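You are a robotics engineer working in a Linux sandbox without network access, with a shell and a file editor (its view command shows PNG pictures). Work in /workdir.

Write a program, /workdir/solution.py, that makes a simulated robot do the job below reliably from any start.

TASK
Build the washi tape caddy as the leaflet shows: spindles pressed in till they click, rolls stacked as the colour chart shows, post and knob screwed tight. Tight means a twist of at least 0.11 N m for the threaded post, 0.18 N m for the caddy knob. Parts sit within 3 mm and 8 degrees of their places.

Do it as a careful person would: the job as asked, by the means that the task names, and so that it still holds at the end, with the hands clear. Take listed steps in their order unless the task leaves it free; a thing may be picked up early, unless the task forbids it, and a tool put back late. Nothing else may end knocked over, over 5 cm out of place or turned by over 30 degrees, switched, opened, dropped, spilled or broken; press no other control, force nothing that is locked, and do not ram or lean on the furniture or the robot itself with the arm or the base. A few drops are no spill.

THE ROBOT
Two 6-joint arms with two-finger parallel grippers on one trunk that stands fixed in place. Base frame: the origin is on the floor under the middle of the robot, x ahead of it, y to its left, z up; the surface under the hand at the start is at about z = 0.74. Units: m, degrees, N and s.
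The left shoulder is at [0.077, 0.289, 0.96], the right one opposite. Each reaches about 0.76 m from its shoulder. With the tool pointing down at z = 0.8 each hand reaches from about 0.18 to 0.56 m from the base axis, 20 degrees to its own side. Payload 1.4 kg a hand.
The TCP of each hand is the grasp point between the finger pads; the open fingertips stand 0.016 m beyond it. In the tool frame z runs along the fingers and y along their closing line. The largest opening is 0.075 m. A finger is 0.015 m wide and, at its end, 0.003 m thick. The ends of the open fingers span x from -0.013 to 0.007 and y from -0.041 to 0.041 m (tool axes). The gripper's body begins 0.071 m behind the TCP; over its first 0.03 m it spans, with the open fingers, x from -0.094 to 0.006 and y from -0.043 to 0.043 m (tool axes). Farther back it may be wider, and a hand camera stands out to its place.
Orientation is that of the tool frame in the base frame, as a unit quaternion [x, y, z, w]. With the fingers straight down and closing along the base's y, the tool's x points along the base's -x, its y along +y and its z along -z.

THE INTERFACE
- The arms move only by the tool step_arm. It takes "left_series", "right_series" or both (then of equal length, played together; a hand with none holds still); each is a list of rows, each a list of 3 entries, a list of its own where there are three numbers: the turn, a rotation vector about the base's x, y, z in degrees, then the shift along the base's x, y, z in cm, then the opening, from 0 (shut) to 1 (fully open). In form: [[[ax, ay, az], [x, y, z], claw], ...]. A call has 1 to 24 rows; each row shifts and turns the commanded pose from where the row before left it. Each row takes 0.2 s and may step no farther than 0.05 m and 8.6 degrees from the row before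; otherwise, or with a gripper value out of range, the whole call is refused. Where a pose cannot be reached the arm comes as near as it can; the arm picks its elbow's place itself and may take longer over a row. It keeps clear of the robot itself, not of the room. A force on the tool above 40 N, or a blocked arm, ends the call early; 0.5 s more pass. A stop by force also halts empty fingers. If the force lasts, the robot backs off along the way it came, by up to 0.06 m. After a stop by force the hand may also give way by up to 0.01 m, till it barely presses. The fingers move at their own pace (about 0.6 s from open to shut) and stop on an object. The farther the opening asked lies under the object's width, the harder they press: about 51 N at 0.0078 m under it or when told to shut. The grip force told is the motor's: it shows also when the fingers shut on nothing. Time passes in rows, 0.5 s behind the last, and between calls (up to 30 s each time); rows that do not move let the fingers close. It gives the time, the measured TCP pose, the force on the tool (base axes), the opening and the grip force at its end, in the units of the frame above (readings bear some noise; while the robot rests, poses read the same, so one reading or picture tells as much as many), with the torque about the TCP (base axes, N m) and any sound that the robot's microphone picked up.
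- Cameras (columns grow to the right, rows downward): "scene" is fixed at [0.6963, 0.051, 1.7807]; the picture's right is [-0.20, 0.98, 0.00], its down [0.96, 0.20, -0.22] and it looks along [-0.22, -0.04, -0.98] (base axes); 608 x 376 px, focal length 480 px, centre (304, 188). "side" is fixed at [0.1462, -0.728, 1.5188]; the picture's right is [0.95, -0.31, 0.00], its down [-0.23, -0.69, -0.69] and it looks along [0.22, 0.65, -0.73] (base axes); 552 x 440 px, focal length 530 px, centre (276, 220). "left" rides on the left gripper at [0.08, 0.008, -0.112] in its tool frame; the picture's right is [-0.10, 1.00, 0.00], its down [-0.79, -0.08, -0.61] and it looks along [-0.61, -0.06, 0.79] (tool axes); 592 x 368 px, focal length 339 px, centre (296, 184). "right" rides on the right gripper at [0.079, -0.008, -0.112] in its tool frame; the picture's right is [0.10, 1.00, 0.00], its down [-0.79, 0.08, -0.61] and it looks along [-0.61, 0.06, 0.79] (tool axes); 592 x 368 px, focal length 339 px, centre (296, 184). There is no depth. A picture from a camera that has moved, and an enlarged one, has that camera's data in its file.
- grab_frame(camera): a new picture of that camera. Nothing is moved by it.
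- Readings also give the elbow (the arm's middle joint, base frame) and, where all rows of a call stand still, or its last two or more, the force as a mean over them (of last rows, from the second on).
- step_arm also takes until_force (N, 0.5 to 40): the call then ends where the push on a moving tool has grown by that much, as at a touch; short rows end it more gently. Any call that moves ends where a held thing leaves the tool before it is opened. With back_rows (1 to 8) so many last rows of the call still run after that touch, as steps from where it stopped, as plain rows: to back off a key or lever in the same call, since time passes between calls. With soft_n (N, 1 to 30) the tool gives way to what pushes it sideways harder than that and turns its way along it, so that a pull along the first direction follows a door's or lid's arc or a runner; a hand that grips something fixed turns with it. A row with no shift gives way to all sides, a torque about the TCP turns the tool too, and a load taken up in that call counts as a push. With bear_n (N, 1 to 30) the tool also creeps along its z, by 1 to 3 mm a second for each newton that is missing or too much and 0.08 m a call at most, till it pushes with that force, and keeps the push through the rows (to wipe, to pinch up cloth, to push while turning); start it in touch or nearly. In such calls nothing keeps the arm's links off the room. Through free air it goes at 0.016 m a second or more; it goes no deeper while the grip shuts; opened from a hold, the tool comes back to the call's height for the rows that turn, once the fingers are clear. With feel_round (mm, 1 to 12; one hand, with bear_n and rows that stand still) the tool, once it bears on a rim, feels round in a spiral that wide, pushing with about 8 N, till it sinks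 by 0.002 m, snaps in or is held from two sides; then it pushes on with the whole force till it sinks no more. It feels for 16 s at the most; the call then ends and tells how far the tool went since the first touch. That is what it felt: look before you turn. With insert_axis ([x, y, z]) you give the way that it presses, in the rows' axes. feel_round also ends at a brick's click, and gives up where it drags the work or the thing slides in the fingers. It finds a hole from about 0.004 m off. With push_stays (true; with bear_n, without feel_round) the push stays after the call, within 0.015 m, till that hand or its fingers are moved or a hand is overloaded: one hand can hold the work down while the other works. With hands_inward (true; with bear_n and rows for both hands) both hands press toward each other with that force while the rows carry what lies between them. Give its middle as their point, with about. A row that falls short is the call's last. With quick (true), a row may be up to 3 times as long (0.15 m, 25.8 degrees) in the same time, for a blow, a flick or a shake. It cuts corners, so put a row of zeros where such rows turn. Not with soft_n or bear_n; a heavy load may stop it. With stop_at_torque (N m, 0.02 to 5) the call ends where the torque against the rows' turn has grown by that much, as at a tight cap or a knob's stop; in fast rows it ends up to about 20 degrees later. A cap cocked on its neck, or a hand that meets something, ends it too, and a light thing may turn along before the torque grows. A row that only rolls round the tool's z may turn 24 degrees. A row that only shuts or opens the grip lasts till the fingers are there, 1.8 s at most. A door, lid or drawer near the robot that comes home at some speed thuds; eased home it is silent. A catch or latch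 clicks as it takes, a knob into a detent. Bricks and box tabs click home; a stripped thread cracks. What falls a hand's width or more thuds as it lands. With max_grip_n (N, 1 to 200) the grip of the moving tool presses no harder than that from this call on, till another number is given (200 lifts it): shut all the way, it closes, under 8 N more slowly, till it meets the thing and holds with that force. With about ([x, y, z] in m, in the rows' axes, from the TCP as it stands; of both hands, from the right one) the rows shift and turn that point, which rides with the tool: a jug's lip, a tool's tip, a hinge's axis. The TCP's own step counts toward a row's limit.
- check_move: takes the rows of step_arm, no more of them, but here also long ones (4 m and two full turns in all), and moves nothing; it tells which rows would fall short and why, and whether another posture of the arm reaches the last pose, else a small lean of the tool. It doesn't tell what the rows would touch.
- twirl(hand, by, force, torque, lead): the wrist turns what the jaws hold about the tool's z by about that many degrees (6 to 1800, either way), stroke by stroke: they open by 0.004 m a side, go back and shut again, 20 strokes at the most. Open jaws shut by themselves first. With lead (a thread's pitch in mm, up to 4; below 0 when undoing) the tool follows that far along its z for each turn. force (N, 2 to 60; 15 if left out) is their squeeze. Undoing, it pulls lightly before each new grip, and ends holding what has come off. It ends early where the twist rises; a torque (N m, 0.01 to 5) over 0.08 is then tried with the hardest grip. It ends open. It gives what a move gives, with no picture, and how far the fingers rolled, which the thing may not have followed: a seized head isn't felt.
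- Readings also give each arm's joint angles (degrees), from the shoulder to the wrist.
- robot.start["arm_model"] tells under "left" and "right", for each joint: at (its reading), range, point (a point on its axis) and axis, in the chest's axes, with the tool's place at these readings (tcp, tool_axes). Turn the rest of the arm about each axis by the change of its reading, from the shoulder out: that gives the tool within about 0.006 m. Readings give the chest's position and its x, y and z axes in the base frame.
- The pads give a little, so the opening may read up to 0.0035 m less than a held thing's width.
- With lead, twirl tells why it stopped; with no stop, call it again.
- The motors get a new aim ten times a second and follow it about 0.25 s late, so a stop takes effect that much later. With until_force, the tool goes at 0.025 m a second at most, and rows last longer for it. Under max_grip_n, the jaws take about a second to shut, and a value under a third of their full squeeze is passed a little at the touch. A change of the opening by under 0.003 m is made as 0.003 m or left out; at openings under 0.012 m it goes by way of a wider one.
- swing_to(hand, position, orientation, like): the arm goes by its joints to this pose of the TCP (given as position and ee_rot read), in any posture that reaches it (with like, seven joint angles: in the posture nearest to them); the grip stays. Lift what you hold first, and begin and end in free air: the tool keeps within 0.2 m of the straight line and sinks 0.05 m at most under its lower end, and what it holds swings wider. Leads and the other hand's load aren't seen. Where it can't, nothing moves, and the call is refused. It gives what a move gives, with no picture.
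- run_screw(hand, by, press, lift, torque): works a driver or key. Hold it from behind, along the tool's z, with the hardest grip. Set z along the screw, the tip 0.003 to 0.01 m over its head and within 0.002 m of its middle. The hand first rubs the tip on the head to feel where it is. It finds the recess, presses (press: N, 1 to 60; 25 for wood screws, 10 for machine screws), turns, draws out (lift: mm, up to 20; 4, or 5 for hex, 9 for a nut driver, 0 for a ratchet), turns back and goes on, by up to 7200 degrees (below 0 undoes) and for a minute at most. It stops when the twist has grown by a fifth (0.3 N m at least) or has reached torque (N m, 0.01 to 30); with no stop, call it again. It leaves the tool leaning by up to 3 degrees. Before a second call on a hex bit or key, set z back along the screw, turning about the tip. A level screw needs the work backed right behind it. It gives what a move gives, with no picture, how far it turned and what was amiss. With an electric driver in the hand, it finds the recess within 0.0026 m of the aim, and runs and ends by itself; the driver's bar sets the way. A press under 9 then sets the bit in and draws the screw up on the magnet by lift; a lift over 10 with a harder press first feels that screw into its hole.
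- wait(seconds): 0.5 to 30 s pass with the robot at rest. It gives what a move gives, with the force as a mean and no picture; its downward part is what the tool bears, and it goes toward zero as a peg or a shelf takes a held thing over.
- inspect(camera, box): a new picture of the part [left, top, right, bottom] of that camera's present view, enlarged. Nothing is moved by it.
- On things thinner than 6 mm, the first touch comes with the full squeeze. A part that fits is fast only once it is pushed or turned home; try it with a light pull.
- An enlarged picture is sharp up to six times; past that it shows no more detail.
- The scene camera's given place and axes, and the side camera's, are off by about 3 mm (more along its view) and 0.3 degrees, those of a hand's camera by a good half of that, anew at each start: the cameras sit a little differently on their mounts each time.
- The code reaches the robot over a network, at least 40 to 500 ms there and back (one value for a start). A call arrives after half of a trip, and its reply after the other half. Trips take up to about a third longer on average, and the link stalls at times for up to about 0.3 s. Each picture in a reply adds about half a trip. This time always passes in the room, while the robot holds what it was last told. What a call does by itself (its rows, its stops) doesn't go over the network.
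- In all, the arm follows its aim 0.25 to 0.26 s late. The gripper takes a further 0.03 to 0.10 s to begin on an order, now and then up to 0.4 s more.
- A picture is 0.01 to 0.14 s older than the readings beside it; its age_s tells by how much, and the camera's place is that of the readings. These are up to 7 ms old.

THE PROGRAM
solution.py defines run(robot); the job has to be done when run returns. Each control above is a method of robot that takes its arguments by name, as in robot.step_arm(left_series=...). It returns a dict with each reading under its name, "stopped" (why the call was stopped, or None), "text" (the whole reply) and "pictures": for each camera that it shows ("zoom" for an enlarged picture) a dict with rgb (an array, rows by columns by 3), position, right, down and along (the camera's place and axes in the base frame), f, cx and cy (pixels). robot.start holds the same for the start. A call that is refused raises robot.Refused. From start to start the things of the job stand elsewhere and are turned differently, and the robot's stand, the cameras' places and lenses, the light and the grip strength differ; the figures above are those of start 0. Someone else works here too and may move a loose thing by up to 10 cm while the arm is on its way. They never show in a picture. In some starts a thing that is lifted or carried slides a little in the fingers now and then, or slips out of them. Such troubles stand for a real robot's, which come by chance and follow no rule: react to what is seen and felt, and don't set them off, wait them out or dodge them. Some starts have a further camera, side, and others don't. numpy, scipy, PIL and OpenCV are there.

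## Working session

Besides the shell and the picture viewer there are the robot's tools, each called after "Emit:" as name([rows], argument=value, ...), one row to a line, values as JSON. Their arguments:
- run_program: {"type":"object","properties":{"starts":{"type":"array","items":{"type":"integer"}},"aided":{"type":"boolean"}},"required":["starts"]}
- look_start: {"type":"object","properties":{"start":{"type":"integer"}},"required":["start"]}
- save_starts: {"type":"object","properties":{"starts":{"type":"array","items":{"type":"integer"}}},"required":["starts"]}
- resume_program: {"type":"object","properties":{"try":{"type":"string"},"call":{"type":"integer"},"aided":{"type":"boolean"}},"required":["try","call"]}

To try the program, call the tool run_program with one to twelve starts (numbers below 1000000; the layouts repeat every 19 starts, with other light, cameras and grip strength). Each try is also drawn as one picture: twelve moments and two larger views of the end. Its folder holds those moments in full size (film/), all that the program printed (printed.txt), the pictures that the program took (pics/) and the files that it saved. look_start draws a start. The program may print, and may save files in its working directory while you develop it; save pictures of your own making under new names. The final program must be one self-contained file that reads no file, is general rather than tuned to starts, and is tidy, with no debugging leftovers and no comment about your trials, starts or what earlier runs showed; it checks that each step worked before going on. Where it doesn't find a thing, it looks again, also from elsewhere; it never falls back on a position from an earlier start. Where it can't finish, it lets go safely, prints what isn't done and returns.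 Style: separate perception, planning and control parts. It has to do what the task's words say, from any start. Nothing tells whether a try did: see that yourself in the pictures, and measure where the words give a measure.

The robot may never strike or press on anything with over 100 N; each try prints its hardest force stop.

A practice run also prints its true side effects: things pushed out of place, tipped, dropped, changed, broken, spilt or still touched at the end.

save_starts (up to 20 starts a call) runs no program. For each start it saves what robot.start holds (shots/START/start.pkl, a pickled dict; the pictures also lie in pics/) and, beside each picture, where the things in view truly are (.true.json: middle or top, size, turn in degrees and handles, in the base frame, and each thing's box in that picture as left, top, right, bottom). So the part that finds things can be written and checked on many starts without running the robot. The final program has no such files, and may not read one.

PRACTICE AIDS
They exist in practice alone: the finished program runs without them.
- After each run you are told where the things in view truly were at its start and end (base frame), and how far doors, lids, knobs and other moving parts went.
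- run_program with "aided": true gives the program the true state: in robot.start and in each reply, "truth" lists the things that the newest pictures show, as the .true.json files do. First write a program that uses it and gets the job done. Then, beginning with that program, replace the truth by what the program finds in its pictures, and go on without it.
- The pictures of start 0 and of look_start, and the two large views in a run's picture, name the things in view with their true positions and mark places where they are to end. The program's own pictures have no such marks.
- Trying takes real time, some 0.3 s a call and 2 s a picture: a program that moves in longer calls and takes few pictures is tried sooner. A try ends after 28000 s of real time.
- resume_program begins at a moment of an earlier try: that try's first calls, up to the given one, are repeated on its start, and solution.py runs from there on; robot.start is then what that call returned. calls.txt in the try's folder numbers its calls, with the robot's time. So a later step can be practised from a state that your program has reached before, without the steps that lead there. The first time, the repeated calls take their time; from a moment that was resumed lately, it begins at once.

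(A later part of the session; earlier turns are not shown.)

```bash
cd /workdir; cat src/50_plan.py
```

```text
# ======================================================================================
# PLANNING
# ======================================================================================

class Step:
    """One step of the leaflet: a part and its seat on the base.

    On its way down the part has to find a peg or a hole at each of the entries. They, and the
    height clear at which it is free of everything, are in MM above the seat. It finds them from
    as far aside as its play and as far turned as its swing, and then sinks past them by more
    than its bite. It counts as home where it is seen within the tolerance of its seat.
    """

    HOVER = 20 * MM
    PLAY = {POST: 1.2 * MM, SPINDLE: 1.2 * MM, ROLL: 4.5 * MM, PLATE: 1.6 * MM, KNOB: 1.2 * MM}
    TOLERANCE = {POST: 1.5 * MM, SPINDLE: 2.5 * MM, ROLL: 2.5 * MM, PLATE: 2.0 * MM, KNOB: 2.0 * MM}

    def __init__(self, name, shape, seat, entries, clear=None, colour=None):
        self.name, self.shape, self.seat, self.colour = name, shape, frame(seat), colour
        self.entries, self.clear = np.array(entries) * MM, (clear or entries[0]) * MM
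        self.lift, self.play, self.tolerance = self.clear + self.HOVER, self.PLAY[shape], self.TOLERANCE[shape]
        self.bite, self.swing = -0.5 * MM if shape is KNOB else 1.5 * MM, 1.5 * DEG * (shape is PLATE)
        self.part, self.fastened, self.failures = None, False, []


def leaflet_steps(chart):
    sockets = {stack: heading(angle) * SOCKET_RADIUS for stack, angle in SOCKETS.items()}
    steps = [Step("post", POST, np.zeros(3), [9.5])]
    steps += [Step(f"{stack} spindle", SPINDLE, socket, [10]) for stack, socket in sockets.items()]
    steps += [Step(f"{colour} roll", ROLL, socket + Z * level * ROLL_HEIGHT, [66 - 15 * level], 74 - 15 * level, colour)
              for stack, socket in sockets.items() for level, colour in enumerate(chart[stack])]
    return steps + [Step("plate", PLATE, Z * POST_HEIGHT, [16, 8]),
                    Step("knob", KNOB, Z * (POST_HEIGHT + PLATE.thickness), [8])]


def room(balls, obstacles):
    """The least gap between the things about and each set of balls (x, y, z, radius).

    The surfaces that parts rest on count as a little farther: fingertips have to go near them.
    """
    flat = balls.reshape(-1, 4)
    gaps = np.minimum(flat[:, 2] - flat[:, 3] - TABLE_HEIGHT + 2 * MM, 0.03)
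    for part in obstacles:
        near = np.flatnonzero(((flat[:, :3] - part.middle) ** 2).sum(1) < (part.shape.extent + 0.03 + flat[:, 3]) ** 2)
        if len(near):
            allowance = 2 * MM * (part.shape in (MAT, CHART, BASE)) - 6 * MM * (part.shape in (BENCH, LEAFLET))
            gaps[near] = np.minimum(gaps[near], part.gap(flat[near, :3]) - flat[near, 3] + allowance)
    return gaps.reshape(balls.shape[:-1]).min(-1)


def placed(poses, balls):
    """Balls in the tool's frame, at each of the tool's poses."""
    points = balls[:, :3] @ np.swapaxes(poses[..., :3, :3], -1, -2) + poses[..., None, :3, 3]
    return np.concatenate([points, np.broadcast_to(balls[:, 3:], points.shape[:-1] + (1,))], -1)


def bench_room(poses, balls):
    """The least gap between the robot's bench and some balls, at each of the tool's poses."""
    balls = placed(poses, balls)
    return (ROBOT_BENCH.gap(balls[..., :3]) - balls[..., 3]).min(-1)


def raised(poses, height):
    return shifted(poses, Z * height)


def backed(poses, heights):
    """Where a hand is on its way down to some poses: above, or behind its fingers if they point under the robot's bench."""
    fingers = poses[..., :3, 2]
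    slanting = (fingers[..., 0] < 0) & (ROBOT_BENCH.gap(poses[..., :3, 3]) < 0.11)
    way = Z + slanting[..., None] * fingers * [1, 1, 0] / np.minimum(fingers[..., 2:], -0.7)
    return shifted(poses, way * np.asarray(heights)[..., None])


def spins(angles):
    """Turns about z, as poses."""
    return np.array([frame(rotation=turn(Z * angle)) for angle in angles])


class Grasps:
    """The ways to hold a shape, as poses of the tool in the shape's frame.

    Each may be turned about the shape's axis by any of the turns, which changes nothing
    for the shape.
    """

    def __init__(self, shape, width, squeeze, points, pad, leans, floor=-100, turns=36, slides=(0,), push=0):
        """points: (x, z, cost) on the shape, which meet the fingers at the tool's z = pad; all in MM.

        The fingertips stay above the height floor of the shape. It may be let go short of its
        seat by any of the slides, and at its seat the hand must be able to press with push (N).
        """
        self.width, self.squeeze, self.push, self.screws = width * MM, squeeze, push, shape in (POST, KNOB)
        self.turns, self.slides = spins(np.arange(turns) * 2 * np.pi / turns), np.array(slides) * MM
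        tips = np.array([(-7, 0, 16), (5.5, 0, 16)]) * MM
        holds, costs = [], []
        for (x, z, cost), lean in itertools.product(points, leans):
            hold = frame(np.array([x, 0, z]) * MM, tool_turn(0, lean * DEG)) @ frame(np.array([1, 0, -pad]) * MM)
            hold = raised(hold, max(floor * MM - apply(hold, tips)[:, 2].min(), 0))
            if (shape.gap(apply(hold, Gripper.BULK[:, :3])) - Gripper.BULK[:, 3]).min() > 0:
                holds.append(frame(rotation=turn(Z * np.pi * (x < 0))) @ hold)
                costs.append(cost + abs(lean) / 100 + 0.6 * (push > 0 and abs(lean) > 50))
        self.holds, self.costs = np.array(holds), np.array(costs)


ALL_ROUND = [*range(-135, -24, 10), *range(0, 76, 5), *range(85, 136, 10)]
GRASPS = {
    ROLL: Grasps(ROLL, 40, 15, [(0, 9, 0), (0, 12.5, 0.6)], 9, range(-55, 56, 5), floor=2, slides=(0, 14, 28)),
    SPINDLE: Grasps(SPINDLE, 23, 45, [(0, 44, 0.1), (0, 54, 0.6), (0, 33, 0), (0, 22, 0.5)], 9, ALL_ROUND, push=22),
    POST: Grasps(POST, 20, 45, [(0, 48, 0), (0, 34, 0.4)], 10, ALL_ROUND, push=10),
    KNOB: Grasps(KNOB, 32, 30, [(0, 22, 0)], 7, ALL_ROUND, push=10),
    PLATE: Grasps(PLATE, 32, 30, [(32, 4, 0), (-32, 4, 0), (43, 4, 0.4), (-43, 4, 0.4)], 10, range(-30, 56, 5),
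                  floor=-2.5, turns=3),
}


class Stances:
    """The poses from which one arm can hold a part where it is, and what each costs."""

    LEAST_SLACK, LEAST_ROOM, EASY = 2.5 * DEG, 3 * MM, 2.5

    def __init__(self, calibration, part, obstacles, lift, margin, holds=None, turns=None, push=0, screens=()):
        """The hand comes down by lift, its fingers open by margin on each side of the part.

        Before it comes down, its camera should see the part past the screens.
        """
        grasps = GRASPS[part.shape]
        holds, turns = grasps.holds if holds is None else holds, grasps.turns if turns is None else turns
        self.poses = part.pose @ turns[None] @ holds[:, None]
        self.costs, self.surcharges = np.full(self.poses.shape[:2], np.inf), np.zeros(len(holds))
        usable = np.flatnonzero((abs(self.poses[..., 2, 1]) < 0.45) & (self.poses[..., 2, 2] < -0.2))
        poses = self.poses.reshape(-1, 4, 4)[usable]
        stages = np.array([backed(poses, share * (lift - turns[usable % len(turns), 2, 3])) for share in (0, 0.5, 1)])
        postures = calibration.joints(stages)
        slack = calibration.slack(postures).min(0)
        if push:
            slack = np.minimum(slack, calibration.slack(postures[0] + calibration.linkage.wind_up(postures[0], push)))
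        reached = slack > self.LEAST_SLACK
        usable, stages, postures, slack = usable[reached], stages[:, reached], postures[:, reached], slack[reached]
        if len(usable):
            obstacles = [other for other in obstacles if length(other.middle - part.middle) < 0.33 + other.shape.extent]
            gaps = self.gaps(calibration, stages, postures, Gripper.balls(grasps.width + 2 * margin), obstacles)
            cramped = np.minimum(1.5 * np.exp(-(gaps - self.LEAST_ROOM) / (2.5 * MM)), 1000)
            self.costs.flat[usable] = cramped + 3 * np.exp(-slack / (6 * DEG)) + (stages[0, :, 2, 1] / 0.3) ** 2
            for spot, screen in itertools.product(thinned(part.face, 5), screens):
                self.costs.flat[usable] += 0.6 * screen.hides(stages[-1, :, :3] @ Linkage.CAMERA, spot)
            self.costs += turns[:, 2, 3] / (10 * MM)

    @staticmethod
    def gaps(calibration, stages, postures, balls, obstacles):
        """The least room for hand and wrist at each pose; near the robot's bench, also on the way down to it.

        They have to clear that bench both truly and by their readings, which the robot itself goes by.
        """
        distance, gaps = ROBOT_BENCH.gap(stages[0, :, :3, 3]).min(), []
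        for poses, joints in zip(stages, postures):
            if not gaps or distance < 0.11:
                gaps += [room(placed(poses, balls), obstacles), room(calibration.links(joints)[:, -5:], obstacles) - 6 * MM]
            if distance < 0.25:
                gaps += [bench_room(tool, balls) - 6 * MM for tool in (poses, calibration.linkage.tool(joints))]
        return np.min(gaps, axis=0)

    @property
    def best(self):
        """For each hold, the cost of its best turn."""
        return self.costs.min(1) + self.surcharges

    def pose(self, hold):
        return self.poses[hold, self.costs[hold].argmin()]


class Transfer:
    """How one hand takes a part on: the tool's pose at the part, and what it all costs.

    stop is a pose on the mat where the part has to be laid down first, or None.
    """

    def __init__(self, hand, pick, cost, stop=None):
        self.hand, self.pick, self.cost, self.stop = hand, pick, cost, stop


class Planner:
    """Chooses hands, grasps and ways among the things of a scene."""

    PICK_LIFT, PICK_MARGIN, PLACE_MARGIN = 45 * MM, 6 * MM, 3 * MM
    FAIR_COST, RELAY_COST, WORST_COST = 5.0, 1.5, 40.0
    SIDE_LIMIT = 0.63

    def __init__(self, scene, calibrations):
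        self.scene, self.calibrations = scene, calibrations
        self.fixtures, self.lookouts, self.idlers, self.watchers = [ROBOT_BENCH], {}, {}, {}

    @property
    def base(self):
        return self.scene.the(BASE).pose

    def take_stock(self):
        """Notes what stays on the table for good."""
        self.fixtures = [ROBOT_BENCH, leaflet_behind(self.scene.the(MAT))]
        self.fixtures += [Part(POST_PIN, post.pose) for post in self.scene.all(POST)]
        self.fixtures += [Part(PLATE_RISER, plate.pose) for plate in self.scene.all(PLATE)]
        self.choose_lookouts()

    def choose_lookouts(self):
        """Notes where each arm waits and watches while the other works."""
        for hand, other in zip(HANDS, HANDS[::-1]):
            linkage = self.calibrations[hand].linkage
            self.lookouts[hand] = joints = self.lookout(hand, self.base[:3, 3] + Z * 0.1)
            balls = np.r_[linkage.balls(joints), placed(linkage.tool(joints), Gripper.balls(0.05)[::3])]
            self.idlers[other] = Part(Cluster(balls + [0, 0, 0, 0.04]), np.eye(4))
            self.watchers[other] = (linkage.tool(joints) @ linkage.CAMERA)[:3]

    def obstacles(self, *but):
        return [part for part in self.scene.parts if part not in but] + self.fixtures

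    # ---- Grasps

    def picks(self, hand, part, pose, holds=None):
        """The stances for taking a part up from a pose, or for laying it down there."""
        obstacles, part = self.obstacles(part), part.at(pose)
        screens = [other for other in obstacles if other.shape in (BENCH, POST, SPINDLE)
                   and other.middle[2] > part.middle[2] + 15 * MM and other.gap(part.middle[None])[0] < 0.12]
        return Stances(self.calibrations[hand], part, obstacles + [self.idlers[hand]],
                       self.PICK_LIFT, self.PICK_MARGIN, holds, screens=screens)

    def places(self, hand, part, step, holds=None):
        """The stances for putting a part on its seat."""
        grasps = GRASPS[part.shape]
        releases = np.concatenate([raised(grasps.turns, slide) for slide in grasps.slides
                                   if slide == 0 or slide < step.entries[-1] - 7 * MM])
        stances = Stances(self.calibrations[hand], part.at(self.base @ step.seat), self.obstacles(part), step.lift,
                          self.PLACE_MARGIN, holds, releases, grasps.push)
        if grasps.screws:
            stances.surcharges = np.maximum(30 / ((stances.costs < Stances.EASY).sum(1) + 0.5) - 2, 0)
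        return stances

    def release(self, hand, part, step, grip):
        """The part's pose for letting it go from a grip, and its cost.

        If may be, the other hand's camera has it in sight, and looks across the way that the hand's own does.
        """
        grasps, stances = GRASPS[part.shape], self.places(hand, part, step, inverse(grip)[None])
        cost, watcher = stances.best[0], self.watchers[hand]
        skin = apply(grip, part.shape.skin(12 * MM))
        for k, pose in enumerate(stances.poses[0]):
            if not grasps.screws and stances.costs[0, k] < self.WORST_COST:
                own, side = unit((np.array([pose[:3] @ Linkage.CAMERA, watcher]) - pose[:3, 3])[:, :2])
                hidden = Gripper(pose, grasps.width).hides(apply(pose, skin), watcher).mean()
                stances.costs[0, k] += 1.5 * hidden + 0.8 * (own @ side) ** 2 * (part.shape is SPINDLE)
        note("place", stances.best[0], "lean", angle_between(stances.pose(0)[:3, 2], -Z) / DEG)
        return stances.pose(0) @ grip, cost

    def hold_costs(self, hand, step):
        """What each hold costs in itself; more if it is like one that has failed again at this step."""
        grasps = GRASPS[step.shape]
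        leans = np.arccos(-grasps.holds[:, 2, 2])
        return grasps.costs + sum(2.5 * (abs(leans - np.arccos(-hold[2, 2])) < 12 * DEG) + 0.5
                                  for failed, hold in step.failures[1:] if failed == hand)

    def choose(self, parts, step):
        """The part that is easiest to bring to the step's seat, and its next move."""
        for relay in (False, True):
            part, transfer = min(((part, self.transfer(part, step, relay)) for part in parts), key=lambda pair: pair[1].cost)
            if transfer.cost < self.FAIR_COST:
                break
        return part, transfer

    def transfer(self, part, step, relay):
        """The next move of a part: to its seat, or with relay to a place from which it can get there."""
        costs = {hand: self.hold_costs(hand, step) for hand in HANDS}
        picks = {hand: self.picks(hand, part, part.pose) for hand in HANDS}
        places = {hand: self.places(hand, part, step) for hand in HANDS}

        def cheapest(first, second):
            totals = {hand: first[hand].best + second[hand].best + costs[hand] for hand in HANDS}
            hand = min(HANDS, key=lambda hand: totals[hand].min())
            return Transfer(hand, first[hand].pose(totals[hand].argmin()), totals[hand].min())

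        direct = best = cheapest(picks, places)
        least = sum(min((ends[hand].best + costs[hand]).min() for hand in HANDS) for ends in (picks, places))
        for stop in self.stops(part) if relay else ():
            between = {hand: self.picks(hand, part, stop) for hand in HANDS}
            there, onward = cheapest(picks, between), cheapest(between, places)
            cost = max(there.cost, onward.cost) + self.RELAY_COST
            if cost < best.cost and onward.cost < max(self.FAIR_COST, direct.cost / 2):
                best = Transfer(there.hand, there.pick, cost, stop)
            if best.cost < max(self.FAIR_COST, least):
                break
        return best

    def regrip(self, part, step):
        """How to take hold of a part that stands on its seat but isn't home."""
        places = {hand: self.places(hand, part, step) for hand in HANDS}
        totals = {hand: places[hand].best + self.hold_costs(hand, step) for hand in HANDS}
        hand = min(HANDS, key=lambda hand: totals[hand].min())
        pick = places[hand].pose(totals[hand].argmin())
        hold = GRASPS[part.shape].holds[totals[hand].argmin()]
        return Transfer(hand, shifted(pick, part.pose[:3, 3] - (pick @ inverse(hold))[:3, 3]), totals[hand].min())

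    def stroke(self, hand, part, hold, sweep):
        """The angles from its present pose through which a hand can turn an upright part clockwise, by up to sweep."""
        angles = np.arange(200, -161, -4) * DEG
        costs = Stances(self.calibrations[hand], part, self.obstacles(part), 12 * MM, self.PICK_MARGIN,
                        hold[None], spins(angles), GRASPS[part.shape].push).costs[0]
        near = (costs + abs(angles) / (20 * DEG)).argmin()
        blocked = np.r_[-1, np.flatnonzero(costs > min(max(Stances.EASY, costs[near] + 0.5), self.WORST_COST)), len(angles)]
        angles = angles[blocked[blocked <= near].max() + 1:blocked[blocked >= near].min()]
        spare = max(len(angles) - int(sweep / (4 * DEG)), 0) // 2
        return angles[spare:len(angles) - spare]

    def landing(self, hand, part, grip, stops):
        """The tool's pose for laying a held part down at one of the stops, and that stop; None if there is none.

        Where the grip doesn't let the part lie flat, it is let go just above the stop, or leaning on one end.
        """
        for rise, tilt in ((0, 0), (8, 0), (0, 30), (0, 60), (0, 85), (20, 0), (35, 0), (50, 0)):
            options = []
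            for stop in stops:
                foot = apply(stop, Z * part.shape.cylinders[:, 3].min())
                pose = twist(np.r_[np.cross(stop[:3, 2], Z) * tilt * DEG, Z * rise * MM], foot) @ stop
                options.append((self.picks(hand, part, pose, inverse(grip)[None]), stop))
                if options[-1][0].best[0] < Stances.EASY:
                    break
            options = [option for option in options if option[0].best[0] < self.WORST_COST]
            if options:
                stances, stop = min(options, key=lambda option: option[0].best[0])
                note("set down", part.name, stop[:3, 3], stances.best[0], rise, tilt)
                return stances.pose(0), stop
        return None

    def stops(self, part):
        """Poses in which a part may be set down on the mat, the roomiest first."""
        mat, shape = self.scene.the(MAT), part.shape
        others = [other for other in self.obstacles(part) if other.shape not in (MAT, CHART)]
        spots = np.array([(x, y, mat.pose[2, 3] + 8 * MM)
                          for x in np.arange(0.27, 0.6, 0.015) for y in np.arange(-0.3, 0.301, 0.015)])
        gaps = np.min([other.gap(spots) for other in others], axis=0)
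        rim = np.min(MAT.size[:2] / 2 - abs(apply(inverse(mat.pose), spots)[:, :2]), axis=1)
        merits = np.minimum(gaps - shape.extent, 0.03) - 0.1 * np.linalg.norm(spots[:, :2] - [0.4, 0], axis=1)
        merits[(gaps < 0.6 * shape.extent + 8 * MM) | (rim < 0.5 * shape.extent + 6 * MM)] = -np.inf
        lying = shape is SPINDLE or (shape is POST and part.axis[2] < 0.5)
        for _ in range(10):
            spot = spots[merits.argmax()]
            if np.isfinite(merits.max()):
                ways = (90, 12) if lying else (0, 4, 120) if shape is PLATE else (0,)
                for pose in resting_poses(shape, *ways):
                    pose = shifted(pose, np.r_[spot[:2], mat.pose[2, 3] - TopView.LEVEL])
                    skin = apply(pose, shape.skin(6 * MM))
                    if min(other.gap(skin).min() for other in others) > 8 * MM:
                        yield pose
            merits[np.linalg.norm(spots - spot, axis=1) < 0.05] = -np.inf

    # ---- Ways

    def hover(self, part, pick, lift):
        """Where a hand stops over a pick to look at the part: farther out if the robot's bench would hide it."""
        poses = [shifted(backed(pick, lift), X * out * MM) for out in (0, 15, 30, 45)]
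        return next((pose for pose in poses if exposure(part, pose[:3] @ Linkage.CAMERA, [ROBOT_BENCH]) > 0.7), poses[-1])

    def way_out(self, hand, pose, height):
        """Where open fingers go to leave an upright part: upwards, and to or fro as far as the arm needs."""
        calibration, back = self.calibrations[hand], np.cross(Z, pose[:3, 1])
        back *= np.sign(back @ (calibration.linkage.origin - pose[:3, 3]))
        poses = np.array([shifted(pose, height * (up * Z + share * back))
                          for up in (1, 0.6, 0.3) for share in (0, 0.25, -0.25, 0.5, -0.5, 0.8)])
        joints = calibration.joints(poses)
        gaps = np.minimum(*(bench_room(tool, Gripper.balls(0.055)) for tool in (poses, calibration.linkage.tool(joints))))
        return poses[(np.minimum(calibration.slack(joints), Stances.LEAST_SLACK) + 10 * np.minimum(gaps, 6 * MM)).argmax()]

    def route(self, hand, start, goal, balls, obstacles):
        """Joint readings from start to goal: straight where there is room, else in an arch."""
        calibration, share = self.calibrations[hand], np.linspace(0, 1, 81)[:, None]
        linkage, routes = calibration.linkage, []
        low = np.minimum(linkage.LOWEST + 3 * DEG, np.minimum(start, goal))
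        high = np.maximum(linkage.HIGHEST - 3 * DEG, np.maximum(start, goal))
        arches = [(rise, way) for rise in (6, 12, 19, 28, 40)
                  for way in ((0, -1, 0, 0.5, 0, 0), (0, -1.6, 1, 0.5, 0, 0), (0, 0, -1.6, 0.8, 0, 0))]
        for rise, way in [(0, np.zeros(6)), *arches]:
            eased = share * share * (3 - 2 * share)
            joints = start + eased * (goal - start) + np.sin(np.pi * share).clip(0) ** 0.8 * rise * DEG * np.array(way)
            joints = np.clip(joints, low, high)
            poses = calibration.stand @ linkage.tool(joints[::2] + calibration.offsets)
            gaps = np.min([room(placed(poses, balls), obstacles), room(calibration.links(joints[::2]), obstacles),
                           bench_room(linkage.tool(joints[::2]), balls) + 12 * MM,
                           self.SIDE_LIMIT - abs(poses[:, 1, 3]), linkage.camera_gap(joints[::2]) + 22 * MM], axis=0)
            gone = np.r_[0, np.cumsum(np.linalg.norm(np.diff(poses[:, :3, 3], axis=0), axis=1))]
            needed = np.minimum(np.minimum(gaps[0] + 0.25 * gone, gaps[-1] + 0.25 * (gone[-1] - gone)), 27 * MM) - 2 * MM
            routes.append(((gaps - needed).min(), joints))
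            note("  route", len(routes), routes[-1][0] / MM, gaps.min() / MM) if len(routes) == 16 and max(r[0] for r in routes) < 0 and not note("  TIGHT", max(r[0] for r in routes) / MM, gaps[0] / MM, gaps[-1] / MM) else None
            if routes[-1][0] >= 0:
                break
        return max(routes, key=lambda route: route[0])[1]

    # ---- Places to look from

    def parking(self, hand):
        """Joint readings at which the arm is out of the scene camera's way."""
        linkage = self.calibrations[hand].linkage
        yaw = 95 * DEG * np.sign(linkage.origin[1])
        return linkage.joints(frame(np.r_[(linkage.origin + 0.17 * heading(yaw))[:2], 1.0], tool_turn(yaw, 0)))

    def lookout(self, hand, target):
        """Joint readings at which the hand's camera watches a place from the arm's own side."""
        calibration = self.calibrations[hand]
        side, poses = np.sign(calibration.linkage.origin[1]), []
        for x, z in itertools.product(np.arange(0.2, 0.52, 0.03), (1.0, 1.04)):
            eye = np.array([x, side * np.clip(side * target[1] + 0.48, 0.44, 0.55), z])
            sight = target - eye
            lean = angle_between(sight, -Z) - 30 * DEG
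            rotation = tool_turn(bearing(sight), lean)
            poses.append(frame(eye - rotation @ calibration.camera[:3, 3], rotation))
        poses = np.array(poses)
        joints = calibration.joints(poses)
        merits = np.minimum(calibration.slack(joints), 12 * DEG) + 0.2 * poses[:, 0, 3]
        return joints[merits.argmax()]

    def overviews(self, hand, heights):
        """Joint readings at which the hand's camera looks down on the table, the tool's poses, and where it looks."""
        calibration = self.calibrations[hand]
        side = np.sign(calibration.linkage.origin[1])
        grid = itertools.product(np.arange(0.25, self.base[0, 3] + 0.04, 0.05), np.arange(-0.14, 0.43, 0.08), heights,
                                 np.arange(-150, 151, 30) * DEG, np.arange(-30, 51, 20) * DEG)
        poses = np.array([frame((x, side * y, z), tool_turn(yaw, lean)) for x, y, z, yaw, lean in grid])
        joints = calibration.linkage.joints(poses)
        eyes, sights = poses[:, :3] @ np.r_[calibration.camera[:3, 3], 1], poses[:, :3, :3] @ [-0.4, 0, 0.92]
        hits = eyes + sights * (self.base[2, 3] - eyes[:, 2:]) / np.minimum(sights[:, 2:], -0.01)
        usable = (calibration.linkage.slack(joints) > 10 * DEG) & (sights[:, 2] < -0.3) & (eyes[:, 0] < self.base[0, 3] + 0.1)
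        return joints[usable], poses[usable], hits[usable]

    def calibration_stances(self, hand, count):
        """Joint readings, as unlike as may be, at which the hand's camera sees the parts from above."""
        joints, _, hits = self.overviews(hand, (0.92, 0.96))
        joints = joints[(abs(hits[:, 0] - self.base[0, 3] + 0.05) < 0.15) & (abs(hits[:, 1] - self.base[1, 3]) < 0.3)]
        scaled = joints / [1, 0.7, 0.7, 0.7, 0.8, 1.4]
        chosen = [np.linalg.norm(scaled - scaled.mean(0), axis=1).argmin()]
        while len(chosen) < count:
            chosen.append(np.linalg.norm(scaled[:, None] - scaled[chosen], axis=2).min(1).argmax())
        return joints[chosen]

    def search_stances(self, hints):
        """Hands and joint readings, one after the other, that show the most of what is not yet seen of the table.

        The places of the hints count most, and the mat, where the scene camera misses little, least.
        """
        spots = Search.grid(0.03)
        needs = np.where(self.scene.ground(spots) > TABLE_HEIGHT, 0.4, 1.0) * np.where(spots[:, 0] < 0.3, 2, 1)
        for hint in hints:
            needs += 12 * (np.linalg.norm(spots - hint, axis=1) < 0.07)
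        stances, sights = [], []
        for hand in HANDS:
            joints, poses, _ = (thinned(values, 500) for values in self.overviews(hand, (0.96, 1.02)))
            for stance, pose in zip(joints, self.calibrations[hand].true(poses)):
                stances.append((hand, stance))
                sights.append(self.sight(pose @ self.calibrations[hand].camera, spots))
        while True:
            best = (np.array(sights) @ needs).argmax()
            needs = needs * (1 - 0.9 * sights[best])
            yield stances[best]

    def sight(self, camera, spots):
        """How well a hand's camera at a pose shows some spots, from 0 to 1. The fingers fill the picture's lower middle."""
        local = apply(inverse(camera), spots)
        across, down = (local[:, :2] / np.maximum(local[:, 2:], 1e-3)).T
        free = (abs(across) < 0.72) & (down > -0.45) & (down < np.clip(1.2 * abs(across) - 0.5, -0.17, 0.1))
        free &= ~ROBOT_BENCH.hides(spots, camera[:3, 3])
        return free * np.interp(np.linalg.norm(local, axis=1), (0.42, 0.52), (1, 0))
```

```bash
cd /workdir; cat src/70_work.py
```

```text
class Workbench:
    """Both arms and what they know of the table: moves them about and looks at the work."""

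    CALIBRATION_VIEWS, SEARCH_VIEWS = 7, 12

    def __init__(self, robot):
        self.link, self.scene = Link(robot), Scene()
        self.assembly, self.phantoms, self.lost = [], [], []
        self.arms = {hand: Arm(self.link, hand) for hand in HANDS}
        self.planner = Planner(self.scene, {hand: arm.calibration for hand, arm in self.arms.items()})

    def other(self, arm):
        return self.arms[HANDS[arm.hand == HANDS[0]]]

    @property
    def base(self):
        return self.assembly[0]

    def loose(self, step):
        """The parts on the table that would do for a step."""
        return [part for part in self.scene.all(step.shape) if part not in self.assembly and part.colour == step.colour]

    def blockers(self, *but):
        """All that may stand between a camera and the parts that it looks at."""
        return [part for part in self.scene.parts if part not in but and part.shape not in (MAT, CHART)] + self.own_parts()

    def own_parts(self):
        return [ROBOT_BENCH] + [blocker for arm in self.arms.values() for blocker in (arm.gripper, arm.links)]

    # ---- Getting about

    def travel(self, arm, joints, opening=None):
        """Takes an arm to joint readings, clear of the things on the table."""
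        balls = Gripper.balls(round(max(arm.opening, opening or 0), 3))
        if arm.held:
            skin = apply(arm.grip, arm.held.shape.skin(12 * MM))
            balls = np.r_[balls, np.c_[skin, np.zeros(len(skin))]]
        idle = self.other(arm)
        obstacles = self.planner.obstacles(arm.held) + [idle.links, Part(Cluster(Gripper.BULK), idle.pose)]
        route = self.planner.route(arm.hand, arm.joints, joints, balls, obstacles)
        arm.drift, arm.anchored, arm.lag = np.eye(4), False, arm.lag / 2
        arm.asked = arm.asked if opening is None else opening
        arm.follow(route)

    def rest(self, arm, joints):
        if length(joints - arm.joints) > 5 * DEG:
            self.travel(arm, joints)

    def post_lookout(self, arm):
        self.rest(arm, self.planner.lookouts[arm.hand])

    def travel_to(self, arm, pose, opening=None):
        """Takes a hand to a pose, once the other one is out of its way."""
        self.post_lookout(self.other(arm))
        arm.drift = np.eye(4)
        self.travel(arm, arm.joints_at(pose), opening)

    def park(self):
        for arm in sorted(self.arms.values(), key=lambda arm: abs(arm.pose[1, 3])):
            self.rest(arm, self.planner.parking(arm.hand))

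    # ---- Looking over the table

    def survey(self, wanted):
        """Checks the loose parts against the scene camera's views, searches these for the rest, and gives them."""
        self.park()
        search = Search(self.scene, self.link.scene_views(Search.WORKSPACE), self.own_parts(), phantoms=self.phantoms)
        doubted = search.recheck([part for part in self.scene.parts
                                  if part not in self.assembly and part.shape not in (MAT, CHART)])
        note("doubted", [part.name for part in doubted])
        search.run(wanted)
        Search.restore(self.scene, doubted)
        self.lost += [part for part in doubted if part not in self.scene.parts]
        return search.views

    def overview(self, arm, joints):
        """A hand's view of the table from a stance, or None. The known parts in it calibrate the arm."""
        calibration = arm.calibration
        try:
            self.travel(arm, joints)
        except Mishap:
            return None
        picture = self.link.picture(arm.hand)
        read = View.told_pose(picture) @ inverse(calibration.told_camera)
        calibration.see_fingers(picture, arm.opening)
        view = View(picture, arm.pose @ calibration.camera)
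        for wide in (False, True)[calibration.doubt(read) > DEG:]:
            camera, fit = locate_camera(self.scene.parts, view, [arm.gripper, ROBOT_BENCH], wide)
            if fit.support > 0.5:
                break
        if fit.support > Fit.SEEN:
            calibration.learn(read, camera, fit)
            view.pose = camera
        elif calibration.doubt(read) > DEG:
            return None
        return view, Gripper(view.pose @ inverse(calibration.camera), arm.opening)

    def calibrate(self, arm):
        """Learns how the arm truly stands; gives the overviews that it took for that."""
        arm.calibration.see_fingers(self.link.lenses[arm.hand], self.link.robot.start[f"{arm.hand}_grip_width"])
        stances, overviews = list(self.planner.calibration_stances(arm.hand, self.CALIBRATION_VIEWS)), []
        joints = stances[0]
        while stances:
            stances.sort(key=lambda stance: abs(stance - joints).max())
            joints = stances.pop(0)
            overviews.append(self.overview(arm, joints))
        self.travel(arm, self.planner.parking(arm.hand))
        return [overview for overview in overviews if overview]

    def search_closely(self, wanted):
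        """Goes over the table with the hands' cameras till the wanted parts are found; first where they were last."""
        shapes = [shape for shape, *_ in wanted]
        stances = self.planner.search_stances([part.middle for part in self.lost if part.shape in shapes][-2:])
        for _ in range(self.SEARCH_VIEWS):
            if Search.lacking(self.scene, wanted):
                hand, joints = next(stances)
                idle = self.other(self.arms[hand])
                self.rest(idle, self.planner.parking(idle.hand))
                overview = self.overview(self.arms[hand], joints)
                if overview:
                    Search.within_sight(self.scene, *overview, self.phantoms).run(wanted)

    # ---- Looking at the assembly

    def shows_assembly(self, fit):
        """The more edges of the assembly are in sight, the smaller the share of them that proves a fit."""
        return fit.support > Fit.SEEN or fit.merit > 7.5

    def follow_assembly(self, view, shift, spin):
        """Finds the base, which is loose, within a shift and a spin of where it was."""
        centre = self.base.pose[:3, 3]
        fit = seek_edges(self.assembly, [view], centre, spread([0.02, 0.02, 3], [3, 3, 0.05]), 2 * MM,
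                         self.blockers(*self.assembly), shifts_within(shift, 3 * MM, X, Y), turns_within(spin, 4 * DEG, Z, centre))
        note("  follow", fit)
        if self.shows_assembly(fit):
            moved = fit.motion @ self.base.pose
            motion = frame(np.r_[moved[:2, 3], centre[2]], turn(Z * bearing(moved[:3, 0]))) @ inverse(self.base.pose)
            for part in self.assembly:
                part.pose = motion @ part.pose
        return self.shows_assembly(fit)

    def find_assembly(self):
        """Looks for the base in the scene camera, with the arms out of the way."""
        self.park()
        for shift in (0.03, 0.12):
            view = View(self.link.picture("scene", None, bounds(self.assembly, shift)))
            if self.follow_assembly(view, shift, 56 * DEG):
                return self.planner.choose_lookouts()
        raise Mishap("the base is not found")

    def anchor(self, arm, view):
        """Corrects an arm's drift, and its view, by the sight of the assembly."""
        centre, doubt = self.base.pose[:3, 3], spread([0.4, 0.4, 1.5], 3)
        blockers = self.blockers(*self.assembly)
        fit = best_of(*(fit_edges(self.assembly, [view], centre, doubt, reach, blockers) for reach in (2.5 * MM, 7 * MM)))
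        if fit.support < Fit.CLEAR:
            wide = seek_edges(self.assembly, [view], centre, doubt, 2 * MM, blockers,
                              shifts_within(12 * MM, 3 * MM, X, Y, Z), turns_within(4 * DEG, 4 * DEG, Z, centre))
            fit = likelier(fit, wide, self.assembly) if arm.anchored else best_of(fit, wide)
        note("  anchor", arm.hand, fit)
        arm.anchored = self.shows_assembly(fit)
        if arm.anchored:
            arm.drift, view.pose = inverse(fit.motion) @ arm.drift, inverse(fit.motion) @ view.pose
            if arm.held:
                arm.held.pose = arm.pose @ arm.grip
        return arm.anchored

    def watch(self, watcher, parts=(), spin=12 * DEG):
        """The idle hand's view of some parts at the assembly, or None if it doesn't show the base.

        Once the hand is anchored, its views tell how the base moves.
        """
        view = watcher.look(np.r_[bounds([*parts, *self.assembly], 15 * MM)])
        seen = self.follow_assembly(view, 12 * MM, spin) if watcher.anchored else self.anchor(watcher, view)
        return view if seen else None

    def both_views(self, arm, part):
        """The views of a part at the assembly through the other hand's camera and through the hand's own."""
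        side = self.watch(self.other(arm), [part])
        own = arm.look(np.r_[bounds([part], 10 * MM), bounds([self.base], 2 * MM)])
        if not self.anchor(arm, own) and side is None:
            raise Mishap("the base is not where it was")
        return [own] if side is None else [own, side]

    def see_reversed(self, part, views, merit, blockers):
        """Whether the part fits the views better end for end than with a merit; its pose is put right then."""
        for twin in part.lookalikes:
            fit = fit_edges([twin], views, twin.middle, spread(1, 2), 4 * MM, blockers)
            note("  reversed", fit.merit, "against", merit)
            if fit.support > Fit.SEEN and fit.merit > 1.04 * merit:
                part.pose = fit.motion @ twin.pose
                return True
        return False

    def see_held(self, arm, whole=False):
        """Finds how the held part stands to the assembly; where it shows whole, also which way up it is.

        It may have slid or turned between the pads; that is believed where it fits the pictures much better.
        """
        part, views = arm.held, self.both_views(arm, arm.held)
        axes, pads, blockers = arm.pose[:3, :3], apply(arm.pose, Z * 9 * MM), self.blockers(part)
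        near = fit_edges([part], views, pads, spread((1, 1.5, 1), (2, 1, 2), axes), 3 * MM, blockers)
        wide = seek_edges([part], views, pads, spread((0.5, 1.5, 0.5), (1.5, 0.7, 1.5), axes), MM, blockers,
                          shifts_within(16 * MM, 1.5 * MM, axes[:, 0], axes[:, 2]), turns_within(21 * DEG, 3 * DEG, axes[:, 1], pads))
        fit = likelier(near, wide, [part])
        note("  held", fit, "near" if fit is near else "wide", near.merit, wide.merit, "DISPUTED" * fit.disputed)
        seen = part.at(fit.motion @ part.pose)
        if isinstance(part.shape, Turned):
            seen.pose[:3, :3] = turn_onto(part.axis, seen.axis) @ part.pose[:3, :3]
        if not (whole and self.see_reversed(seen, views, fit.merit, blockers)) and (fit.support < Fit.SEEN or fit.disputed):
            raise Mishap(f"the {part.name} is not seen in the hand")
        part.pose, arm.grip = seen.pose, inverse(arm.pose) @ seen.pose

    def see_seated(self, part, step, views):
        """How far above its seat a part stands; infinite if it is not seen there."""
        seat, middle = self.base.pose @ step.seat, step.entries[0] / 2
        yaw = bearing(seat[:3, 0]) if part.shape is PLATE else bearing(part.pose[:3, 0])
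        guess = part.at(frame(seat[:3, 3] + Z * middle, turn(Z * yaw)))
        play = {ROLL: 1.5, PLATE: 0.6}.get(part.shape, 0.25)
        shifts = shifts_within(middle + 2 * MM, 0.75 * MM, Z)[:, None] @ shifts_within(play * MM, 1.4 * MM, X, Y)
        fit = seek_edges([guess], views, guess.middle, spread(play, (play, play, 1.5)), 0.8 * MM, self.blockers(part),
                         shifts.reshape(-1, 4, 4))
        note("  seated", fit, (apply(fit.motion, guess.pose[:3, 3]) - seat[:3, 3]) / MM)
        if fit.support < Fit.SEEN:
            return np.inf
        part.pose = fit.motion @ guess.pose
        return part.pose[2, 3] - seat[2, 3]


class Handling:
    """What the hands do with a part: take it up, bring it to its seat and make it fast."""

    PECKS, PECK_DEPTH, PECK_RISE, DRAG, PIVOT = 10, 5.5 * MM, 3.5 * MM, 10 * MM, 10 * DEG
    TORQUES = {POST: 0.2, KNOB: 0.26}
    STROKES, SWEEP, PROVING_SWEEP, STROKE_PUSH = 80, 104 * DEG, 50 * DEG, 11

    def __init__(self, bench):
        self.bench, self.planner = bench, bench.planner
        self.handled, self.last_hold = None, None

    # ---- Picking up and setting down

    def approach(self, step, part, transfer, lift):
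        """Brings open fingers over a part. The more often the step has failed, the less room they ask for."""
        arm = self.bench.arms[transfer.hand]
        self.handled, self.last_hold = part, (arm.hand, inverse(part.pose) @ transfer.pick)
        if np.isinf(transfer.cost):
            self.bench.phantoms.append(part.at(part.pose))
        if transfer.cost > Planner.WORST_COST * max(len(step.failures), 1):
            raise Mishap(f"no hand can get at the {part.name}")
        opening = GRASPS[part.shape].width + 2 * Planner.PICK_MARGIN
        self.bench.travel_to(arm, self.planner.hover(part, transfer.pick, lift), opening)
        return arm

    def close_on(self, arm, part, pick, lift):
        """Lowers the open fingers round a part and shuts them."""
        arm.move(backed(pick, 0.7 * lift), backed(pick, 0.5 * MM), pace=0.015)
        arm.settle(pick, 1.2 * MM)
        arm.shut(GRASPS[part.shape].squeeze)
        note("shut", arm.opening, arm.told("grasp_force"), dif(arm.pose, pick))
        if not arm.spans(part.shape):
            raise Mishap(f"the fingers did not close on the {part.name}")
        miss = inverse(pick) @ arm.pose
        arm.held, arm.grip = part, frame(-miss[:3, 3] * [1, 0, 1]) @ inverse(pick) @ part.pose
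        return arm

    def regrasp(self, step):
        """Takes hold of a step's part where it stands on its seat."""
        transfer, lift = self.planner.regrip(step.part, step), step.lift + 10 * MM
        arm = self.approach(step, step.part, transfer, lift)
        if not self.bench.anchor(arm, arm.look(bounds(self.bench.assembly, 15 * MM))):
            raise Mishap("the base is not where it was")
        return self.close_on(arm, step.part, transfer.pick, lift)

    def grasp(self, step, part, transfer):
        """Closes a hand on a loose part; None if the part is not quite where the transfer expects it."""
        bench, arm = self.bench, self.approach(step, part, transfer, Planner.PICK_LIFT)
        view, blockers = arm.look(bounds([part], 0.035)), bench.blockers(part)
        fit = fit_closely(part, view, blockers)
        note("pick", part.name, arm.hand, transfer.cost, fit)
        seen = part.at(fit.motion @ part.pose)
        if part.lying and bench.see_reversed(seen, [view], fit.merit, blockers):
            part.pose = seen.pose
            return None
        if fit.support < Fit.SEEN or exposure(seen, view.eye, bench.scene.screens(part)) < 0.4:
            bench.phantoms.append(part.at(part.pose))
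            raise Mishap(f"the {part.name} is not where it was")
        if length(fit.pivot - part.middle) > 8 * MM or length(turn_vector(fit.motion[:3, :3])) > 8 * DEG:
            part.pose = seen.pose
            return None
        arm.drift = inverse(fit.motion) @ arm.drift
        return self.close_on(arm, part, transfer.pick, Planner.PICK_LIFT)

    def fetch(self, step):
        """Takes up the handiest part for a step, in a grasp that suits its seat; by way of the mat if need be."""
        choices = self.bench.loose(step)
        if not choices:
            raise Mishap(f"the {step.name} is not found")
        for _ in range(6):
            part, transfer = self.planner.choose(choices, step)
            arm, choices = self.grasp(step, part, transfer), [part]
            if arm:
                arm.move(backed(arm.pose, Planner.PICK_LIFT), pace=0.02)
                if transfer.stop is None:
                    return arm
                self.set_down(arm, [transfer.stop])
        raise Mishap(f"the {step.name} could not be taken up")

    def set_down(self, arm, stops):
        """Lays the held part on the mat, in the first of some poses that the hand can bring it to."""
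        part = arm.held
        landing = self.planner.landing(arm.hand, part, arm.grip, list(stops))
        if landing is None:
            raise Mishap(f"the {part.name} can't be laid down")
        down, stop = landing
        self.bench.travel_to(arm, raised(down, 30 * MM))
        arm.move(raised(down, 12 * MM), pace=0.015)
        arm.bear(raised(down, -2 * MM))
        arm.ease()
        self.let_go(arm, raised(down, Planner.PICK_LIFT), Planner.PICK_MARGIN)
        part.pose = stop

    def let_go(self, arm, retreat, margin):
        arm.open(GRASPS[arm.held.shape].width + 2 * margin)
        arm.move(retreat, pace=0.02)

    # ---- Bringing a part to its seat

    def present(self, arm, step):
        """Carries the held part to above its seat; gives the pose on the base at which it is to be let go."""
        bench, part = self.bench, arm.held
        if bench.watch(bench.other(arm)) is None:
            raise Mishap("the base is not where it was")
        limit = Planner.WORST_COST
        for _ in range(3):
            grip = arm.grip
            release, cost = self.planner.release(arm.hand, part, step, grip)
            if cost > limit:
                break
            release, limit = inverse(bench.base.pose) @ release, min(limit, max(cost, Planner.FAIR_COST) + 2)
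            bench.travel_to(arm, self.over(step, release, step.lift) @ inverse(grip))
            bench.see_held(arm, whole=True)
            slid = difference(arm.grip, grip)
            if length(slid[:3]) < 5 * DEG and length(slid[3:]) < 7 * MM:
                return release
        raise Mishap(f"the {part.name} sits badly in the hand")

    def over(self, step, release, height):
        """The pose of a part at a height over its seat."""
        return self.bench.base.pose @ raised(release, step.seat[2, 3] + height - release[2, 3])

    def engage(self, arm, step, release):
        """Sets the held part onto its peg or into its hole.

        It is lowered a little way; where it is stopped short it is rubbed round, or lifted, set right by
        what the cameras show, and tried again. After some misses the tries go round the likeliest place.
        """
        bench, part, grip = self.bench, arm.held, arm.grip
        bench.link.clicked = False
        entries, bias, pecks, home = list(step.entries), np.zeros(3), 0, bench.base.pose[:3, 3]
        for _ in range(self.PECKS + 6):
            seeking = (0, 1, -1)[pecks % 3] * (pecks > 2)
            aside, swing = 1.1 * step.play * heading(pecks * 137 * DEG) * abs(seeking), seeking * step.swing
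            above, below = (stepped(self.over(step, release, entries[0] + rise), np.r_[Z * swing, aside - bias])
                            @ inverse(arm.grip) for rise in (self.PECK_RISE, -self.PECK_DEPTH))
            miss = difference(self.over(step, release, entries[0] + self.PECK_RISE), part.pose)
            corner = raised(arm.pose, miss[5]) if miss[5] > 0 else raised(above, -miss[5])
            if length(miss[3:]) > 9 * step.play or length(miss[3:5]) > 3.5 * step.play:
                note("align", miss / UN)
                arm.move(corner, above, pace=0.012)
                bench.see_held(arm)
                continue
            arm.lead(arm.path(corner, above), 0.01)
            arm.queue()
            arm.bear(below, pace=0.003)
            error, sunk = self.see_entry(arm, step, release, entries[0])
            note("peck", pecks, "before", miss / UN, "after", np.r_[0, 0, 0, error / MM], "aside", aside[:2] / MM, arm.told("wrist_force"))
            if not sunk:
                bias = (bias + error - aside) * [0.5, 0.5, 0]
                pecks += 1
                if part.shape in (SPINDLE, POST) and length(error[:2]) < 3.5 * MM:
                    self.circle(arm, shifted(below, -error * [1, 1, 0]))
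                    error, sunk = self.see_entry(arm, step, release, entries[0])
                    note("circled", error / MM, sunk, arm.told("wrist_force"))
            if sunk:
                entries.pop(0)
                if not entries:
                    step.part = part
                    return
            pivoted = length(difference(arm.grip, grip)[:3]) > self.PIVOT
            if pecks == self.PECKS or pivoted or length(bench.base.pose[:3, 3] - home) > self.DRAG:
                break
        raise Mishap(f"the {part.name} does not go on")

    def see_entry(self, arm, step, release, entry):
        """How far the held part is from an entry, and whether it has sunk past it."""
        self.bench.see_held(arm)
        error = arm.held.pose[:3, 3] - self.over(step, release, entry)[:3, 3]
        return error, error[2] + length(error[:2]) / 2 < -step.bite

    def circle(self, arm, centre):
        """Rubs the held part round on a rim under a light push, so that it slips over it."""
        ring = [shifted(centre, 3 * MM * min(k / 3, 1, (14 - k) / 2) * heading(k * 60 * DEG)) for k in range(1, 15)]
        arm.bear(*ring, pace=0.0045, push=3)

    # ---- Making it fast

    def slide_home(self, arm, step, release):
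        """Lowers a roll or the plate as far as the fingers have room, and lets it go."""
        part = arm.held
        down, up = (self.over(step, release, height) @ inverse(arm.grip)
                    for height in (release[2, 3] - step.seat[2, 3] - 0.5 * MM, step.clear + 12 * MM))
        arm.bear(down, pace=0.01)
        note("slid", dif(arm.pose, down), arm.told("wrist_force"))
        if arm.pose[2, 3] > down[2, 3] + 8 * MM:
            arm.bear(arm.pose)
        self.let_go(arm, up, Planner.PLACE_MARGIN)
        step.fastened = True

    def press_home(self, arm, step, release):
        """Presses a spindle down, harder and harder, till it clicks. One that isn't in its socket is kept in hand."""
        bench, part = self.bench, arm.held
        level = (bench.base.pose @ step.seat)[2, 3]
        home = raised(arm.pose, level - part.pose[2, 3])
        for push in (10, 15, 20, 25, 30):
            if not bench.link.clicked and length(arm.told("wrist_force")) < 31:
                arm.bear(home, push=push, pace=0.012)
                note("press", push, dif(arm.pose, home), arm.told("wrist_force"), arm.told("torque"))
        arm.bear(home, pace=0.02)
        note("eased", dif(arm.pose, home), arm.told("wrist_force"))
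        step.fastened = bench.link.clicked
        if not step.fastened:
            bench.see_held(arm)
            if part.pose[2, 3] - level > step.entries[0] - 2 * MM:
                step.part = None
                raise Mishap(f"the {part.name} has missed its socket")
            step.fastened = part.pose[2, 3] - level < 0.7 * MM
        self.let_go(arm, self.planner.way_out(arm.hand, home, 35 * MM), Planner.PICK_MARGIN)
        if not step.fastened:
            raise Mishap(f"the {part.name} has not clicked")

    def screw_home(self, arm, step, release):
        """Turns the post or the knob stroke by stroke, till the torque stops one stroke and at once the next.

        The base is loose. The hand presses it down so that it doesn't turn along, and each
        stroke draws it back towards where it stood.
        """
        bench, part = self.bench, arm.held
        home, stopped = bench.base.pose[:3, 3], False
        height = part.pose[2, 3] - (bench.base.pose @ step.seat)[2, 3]
        for _ in range(self.STROKES):
            proving = stopped
            poses = self.turn_back(arm, step, height, self.PROVING_SWEEP if proving else self.SWEEP)
            pull = (home - bench.base.pose[:3, 3]).clip(-3 * MM, 3 * MM) * (not proving)
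            turned, stopped = self.turn_on(arm, step, shifted(poses, np.linspace(0, 1, len(poses))[:, None] * pull), proving)
            if stopped and proving and turned < 15 * DEG:
                break
            view = bench.watch(bench.other(arm), [part], 56 * DEG)
            if view is None:
                raise Mishap("the base is not where it was")
            seen = bench.see_seated(part, step, [view])
            height = seen if np.isfinite(seen) else height
        else:
            raise Mishap(f"the {part.name} does not get tight")
        arm.move(self.planner.way_out(arm.hand, arm.pose, 40 * MM), pace=0.02)
        step.fastened = True

    def turn_back(self, arm, step, height, sweep):
        """Takes open fingers back round the part, and gives the poses of the next stroke.

        A hand that still holds the part starts from where it is, so that the thread catches first.
        """
        hold = inverse(arm.grip) if arm.held else self.last_hold[1]
        yaw = bearing(arm.pose[:3, 1]) - bearing(hold[:3, 1])
        step.part.pose = frame(apply(self.bench.base.pose, step.seat[:3, 3]) + Z * height, turn(Z * yaw))
        angles = self.planner.stroke(arm.hand, step.part, hold, 2 * np.pi if arm.held else sweep)
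        if len(angles) < 6:
            raise Mishap(f"there is no room to turn the {step.name}")
        if arm.held:
            angles = np.linspace(0, np.clip(angles[-1], -sweep, 0), 20)
        else:
            arm.lead(arm.path(*step.part.pose @ spins(np.linspace(0, angles[0], 12)) @ hold), ease=0.1)
            arm.finish()
        return step.part.pose @ spins(angles) @ hold

    def turn_on(self, arm, step, poses, slowly):
        """Grips, turns through one stroke and lets go; gives the angle, and whether the torque ended it."""
        grasps, joints, push = GRASPS[step.shape], arm.joints_at(poses), self.STROKE_PUSH
        arm.lead(joints[:1])
        arm.asked = 0.0
        arm.queue()
        arm.lead(joints[:1], 0.015, push)
        arm.finish(max_grip_n=grasps.squeeze)
        if not arm.spans(step.shape):
            raise Mishap(f"the fingers did not close on the {step.name}")
        start = arm.pose
        arm.lead(joints, push=push, ease=0.1, turn_pace=2.5 * DEG if slowly else Arm.TURN_PACE)
        stopped = arm.play(stop_at_torque=self.TORQUES[step.shape])
        turned = wrap(bearing(start[:3, 1]) - bearing(arm.pose[:3, 1]))
        note("turned", turned / DEG, "of", len(poses) * 4, slowly, dif(arm.pose, poses[int(np.argmin([length(difference(pose, arm.pose)[:3]) for pose in poses]))]), arm.opening, arm.told("wrist_force"), arm.told("torque"))
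        if stopped and "torque" not in stopped:
            raise Blocked(f"the {arm.hand} arm was stopped: {stopped}")
        arm.lead(arm.wanted[None], 0.02)
        arm.queue()
        arm.open(grasps.width + 2 * Planner.PICK_MARGIN)
        if arm.pose[2, 3] > poses[0, 2, 3] + 7 * MM:
            raise Mishap(f"the hand has slipped up the {step.name}")
        return turned, bool(stopped)
```

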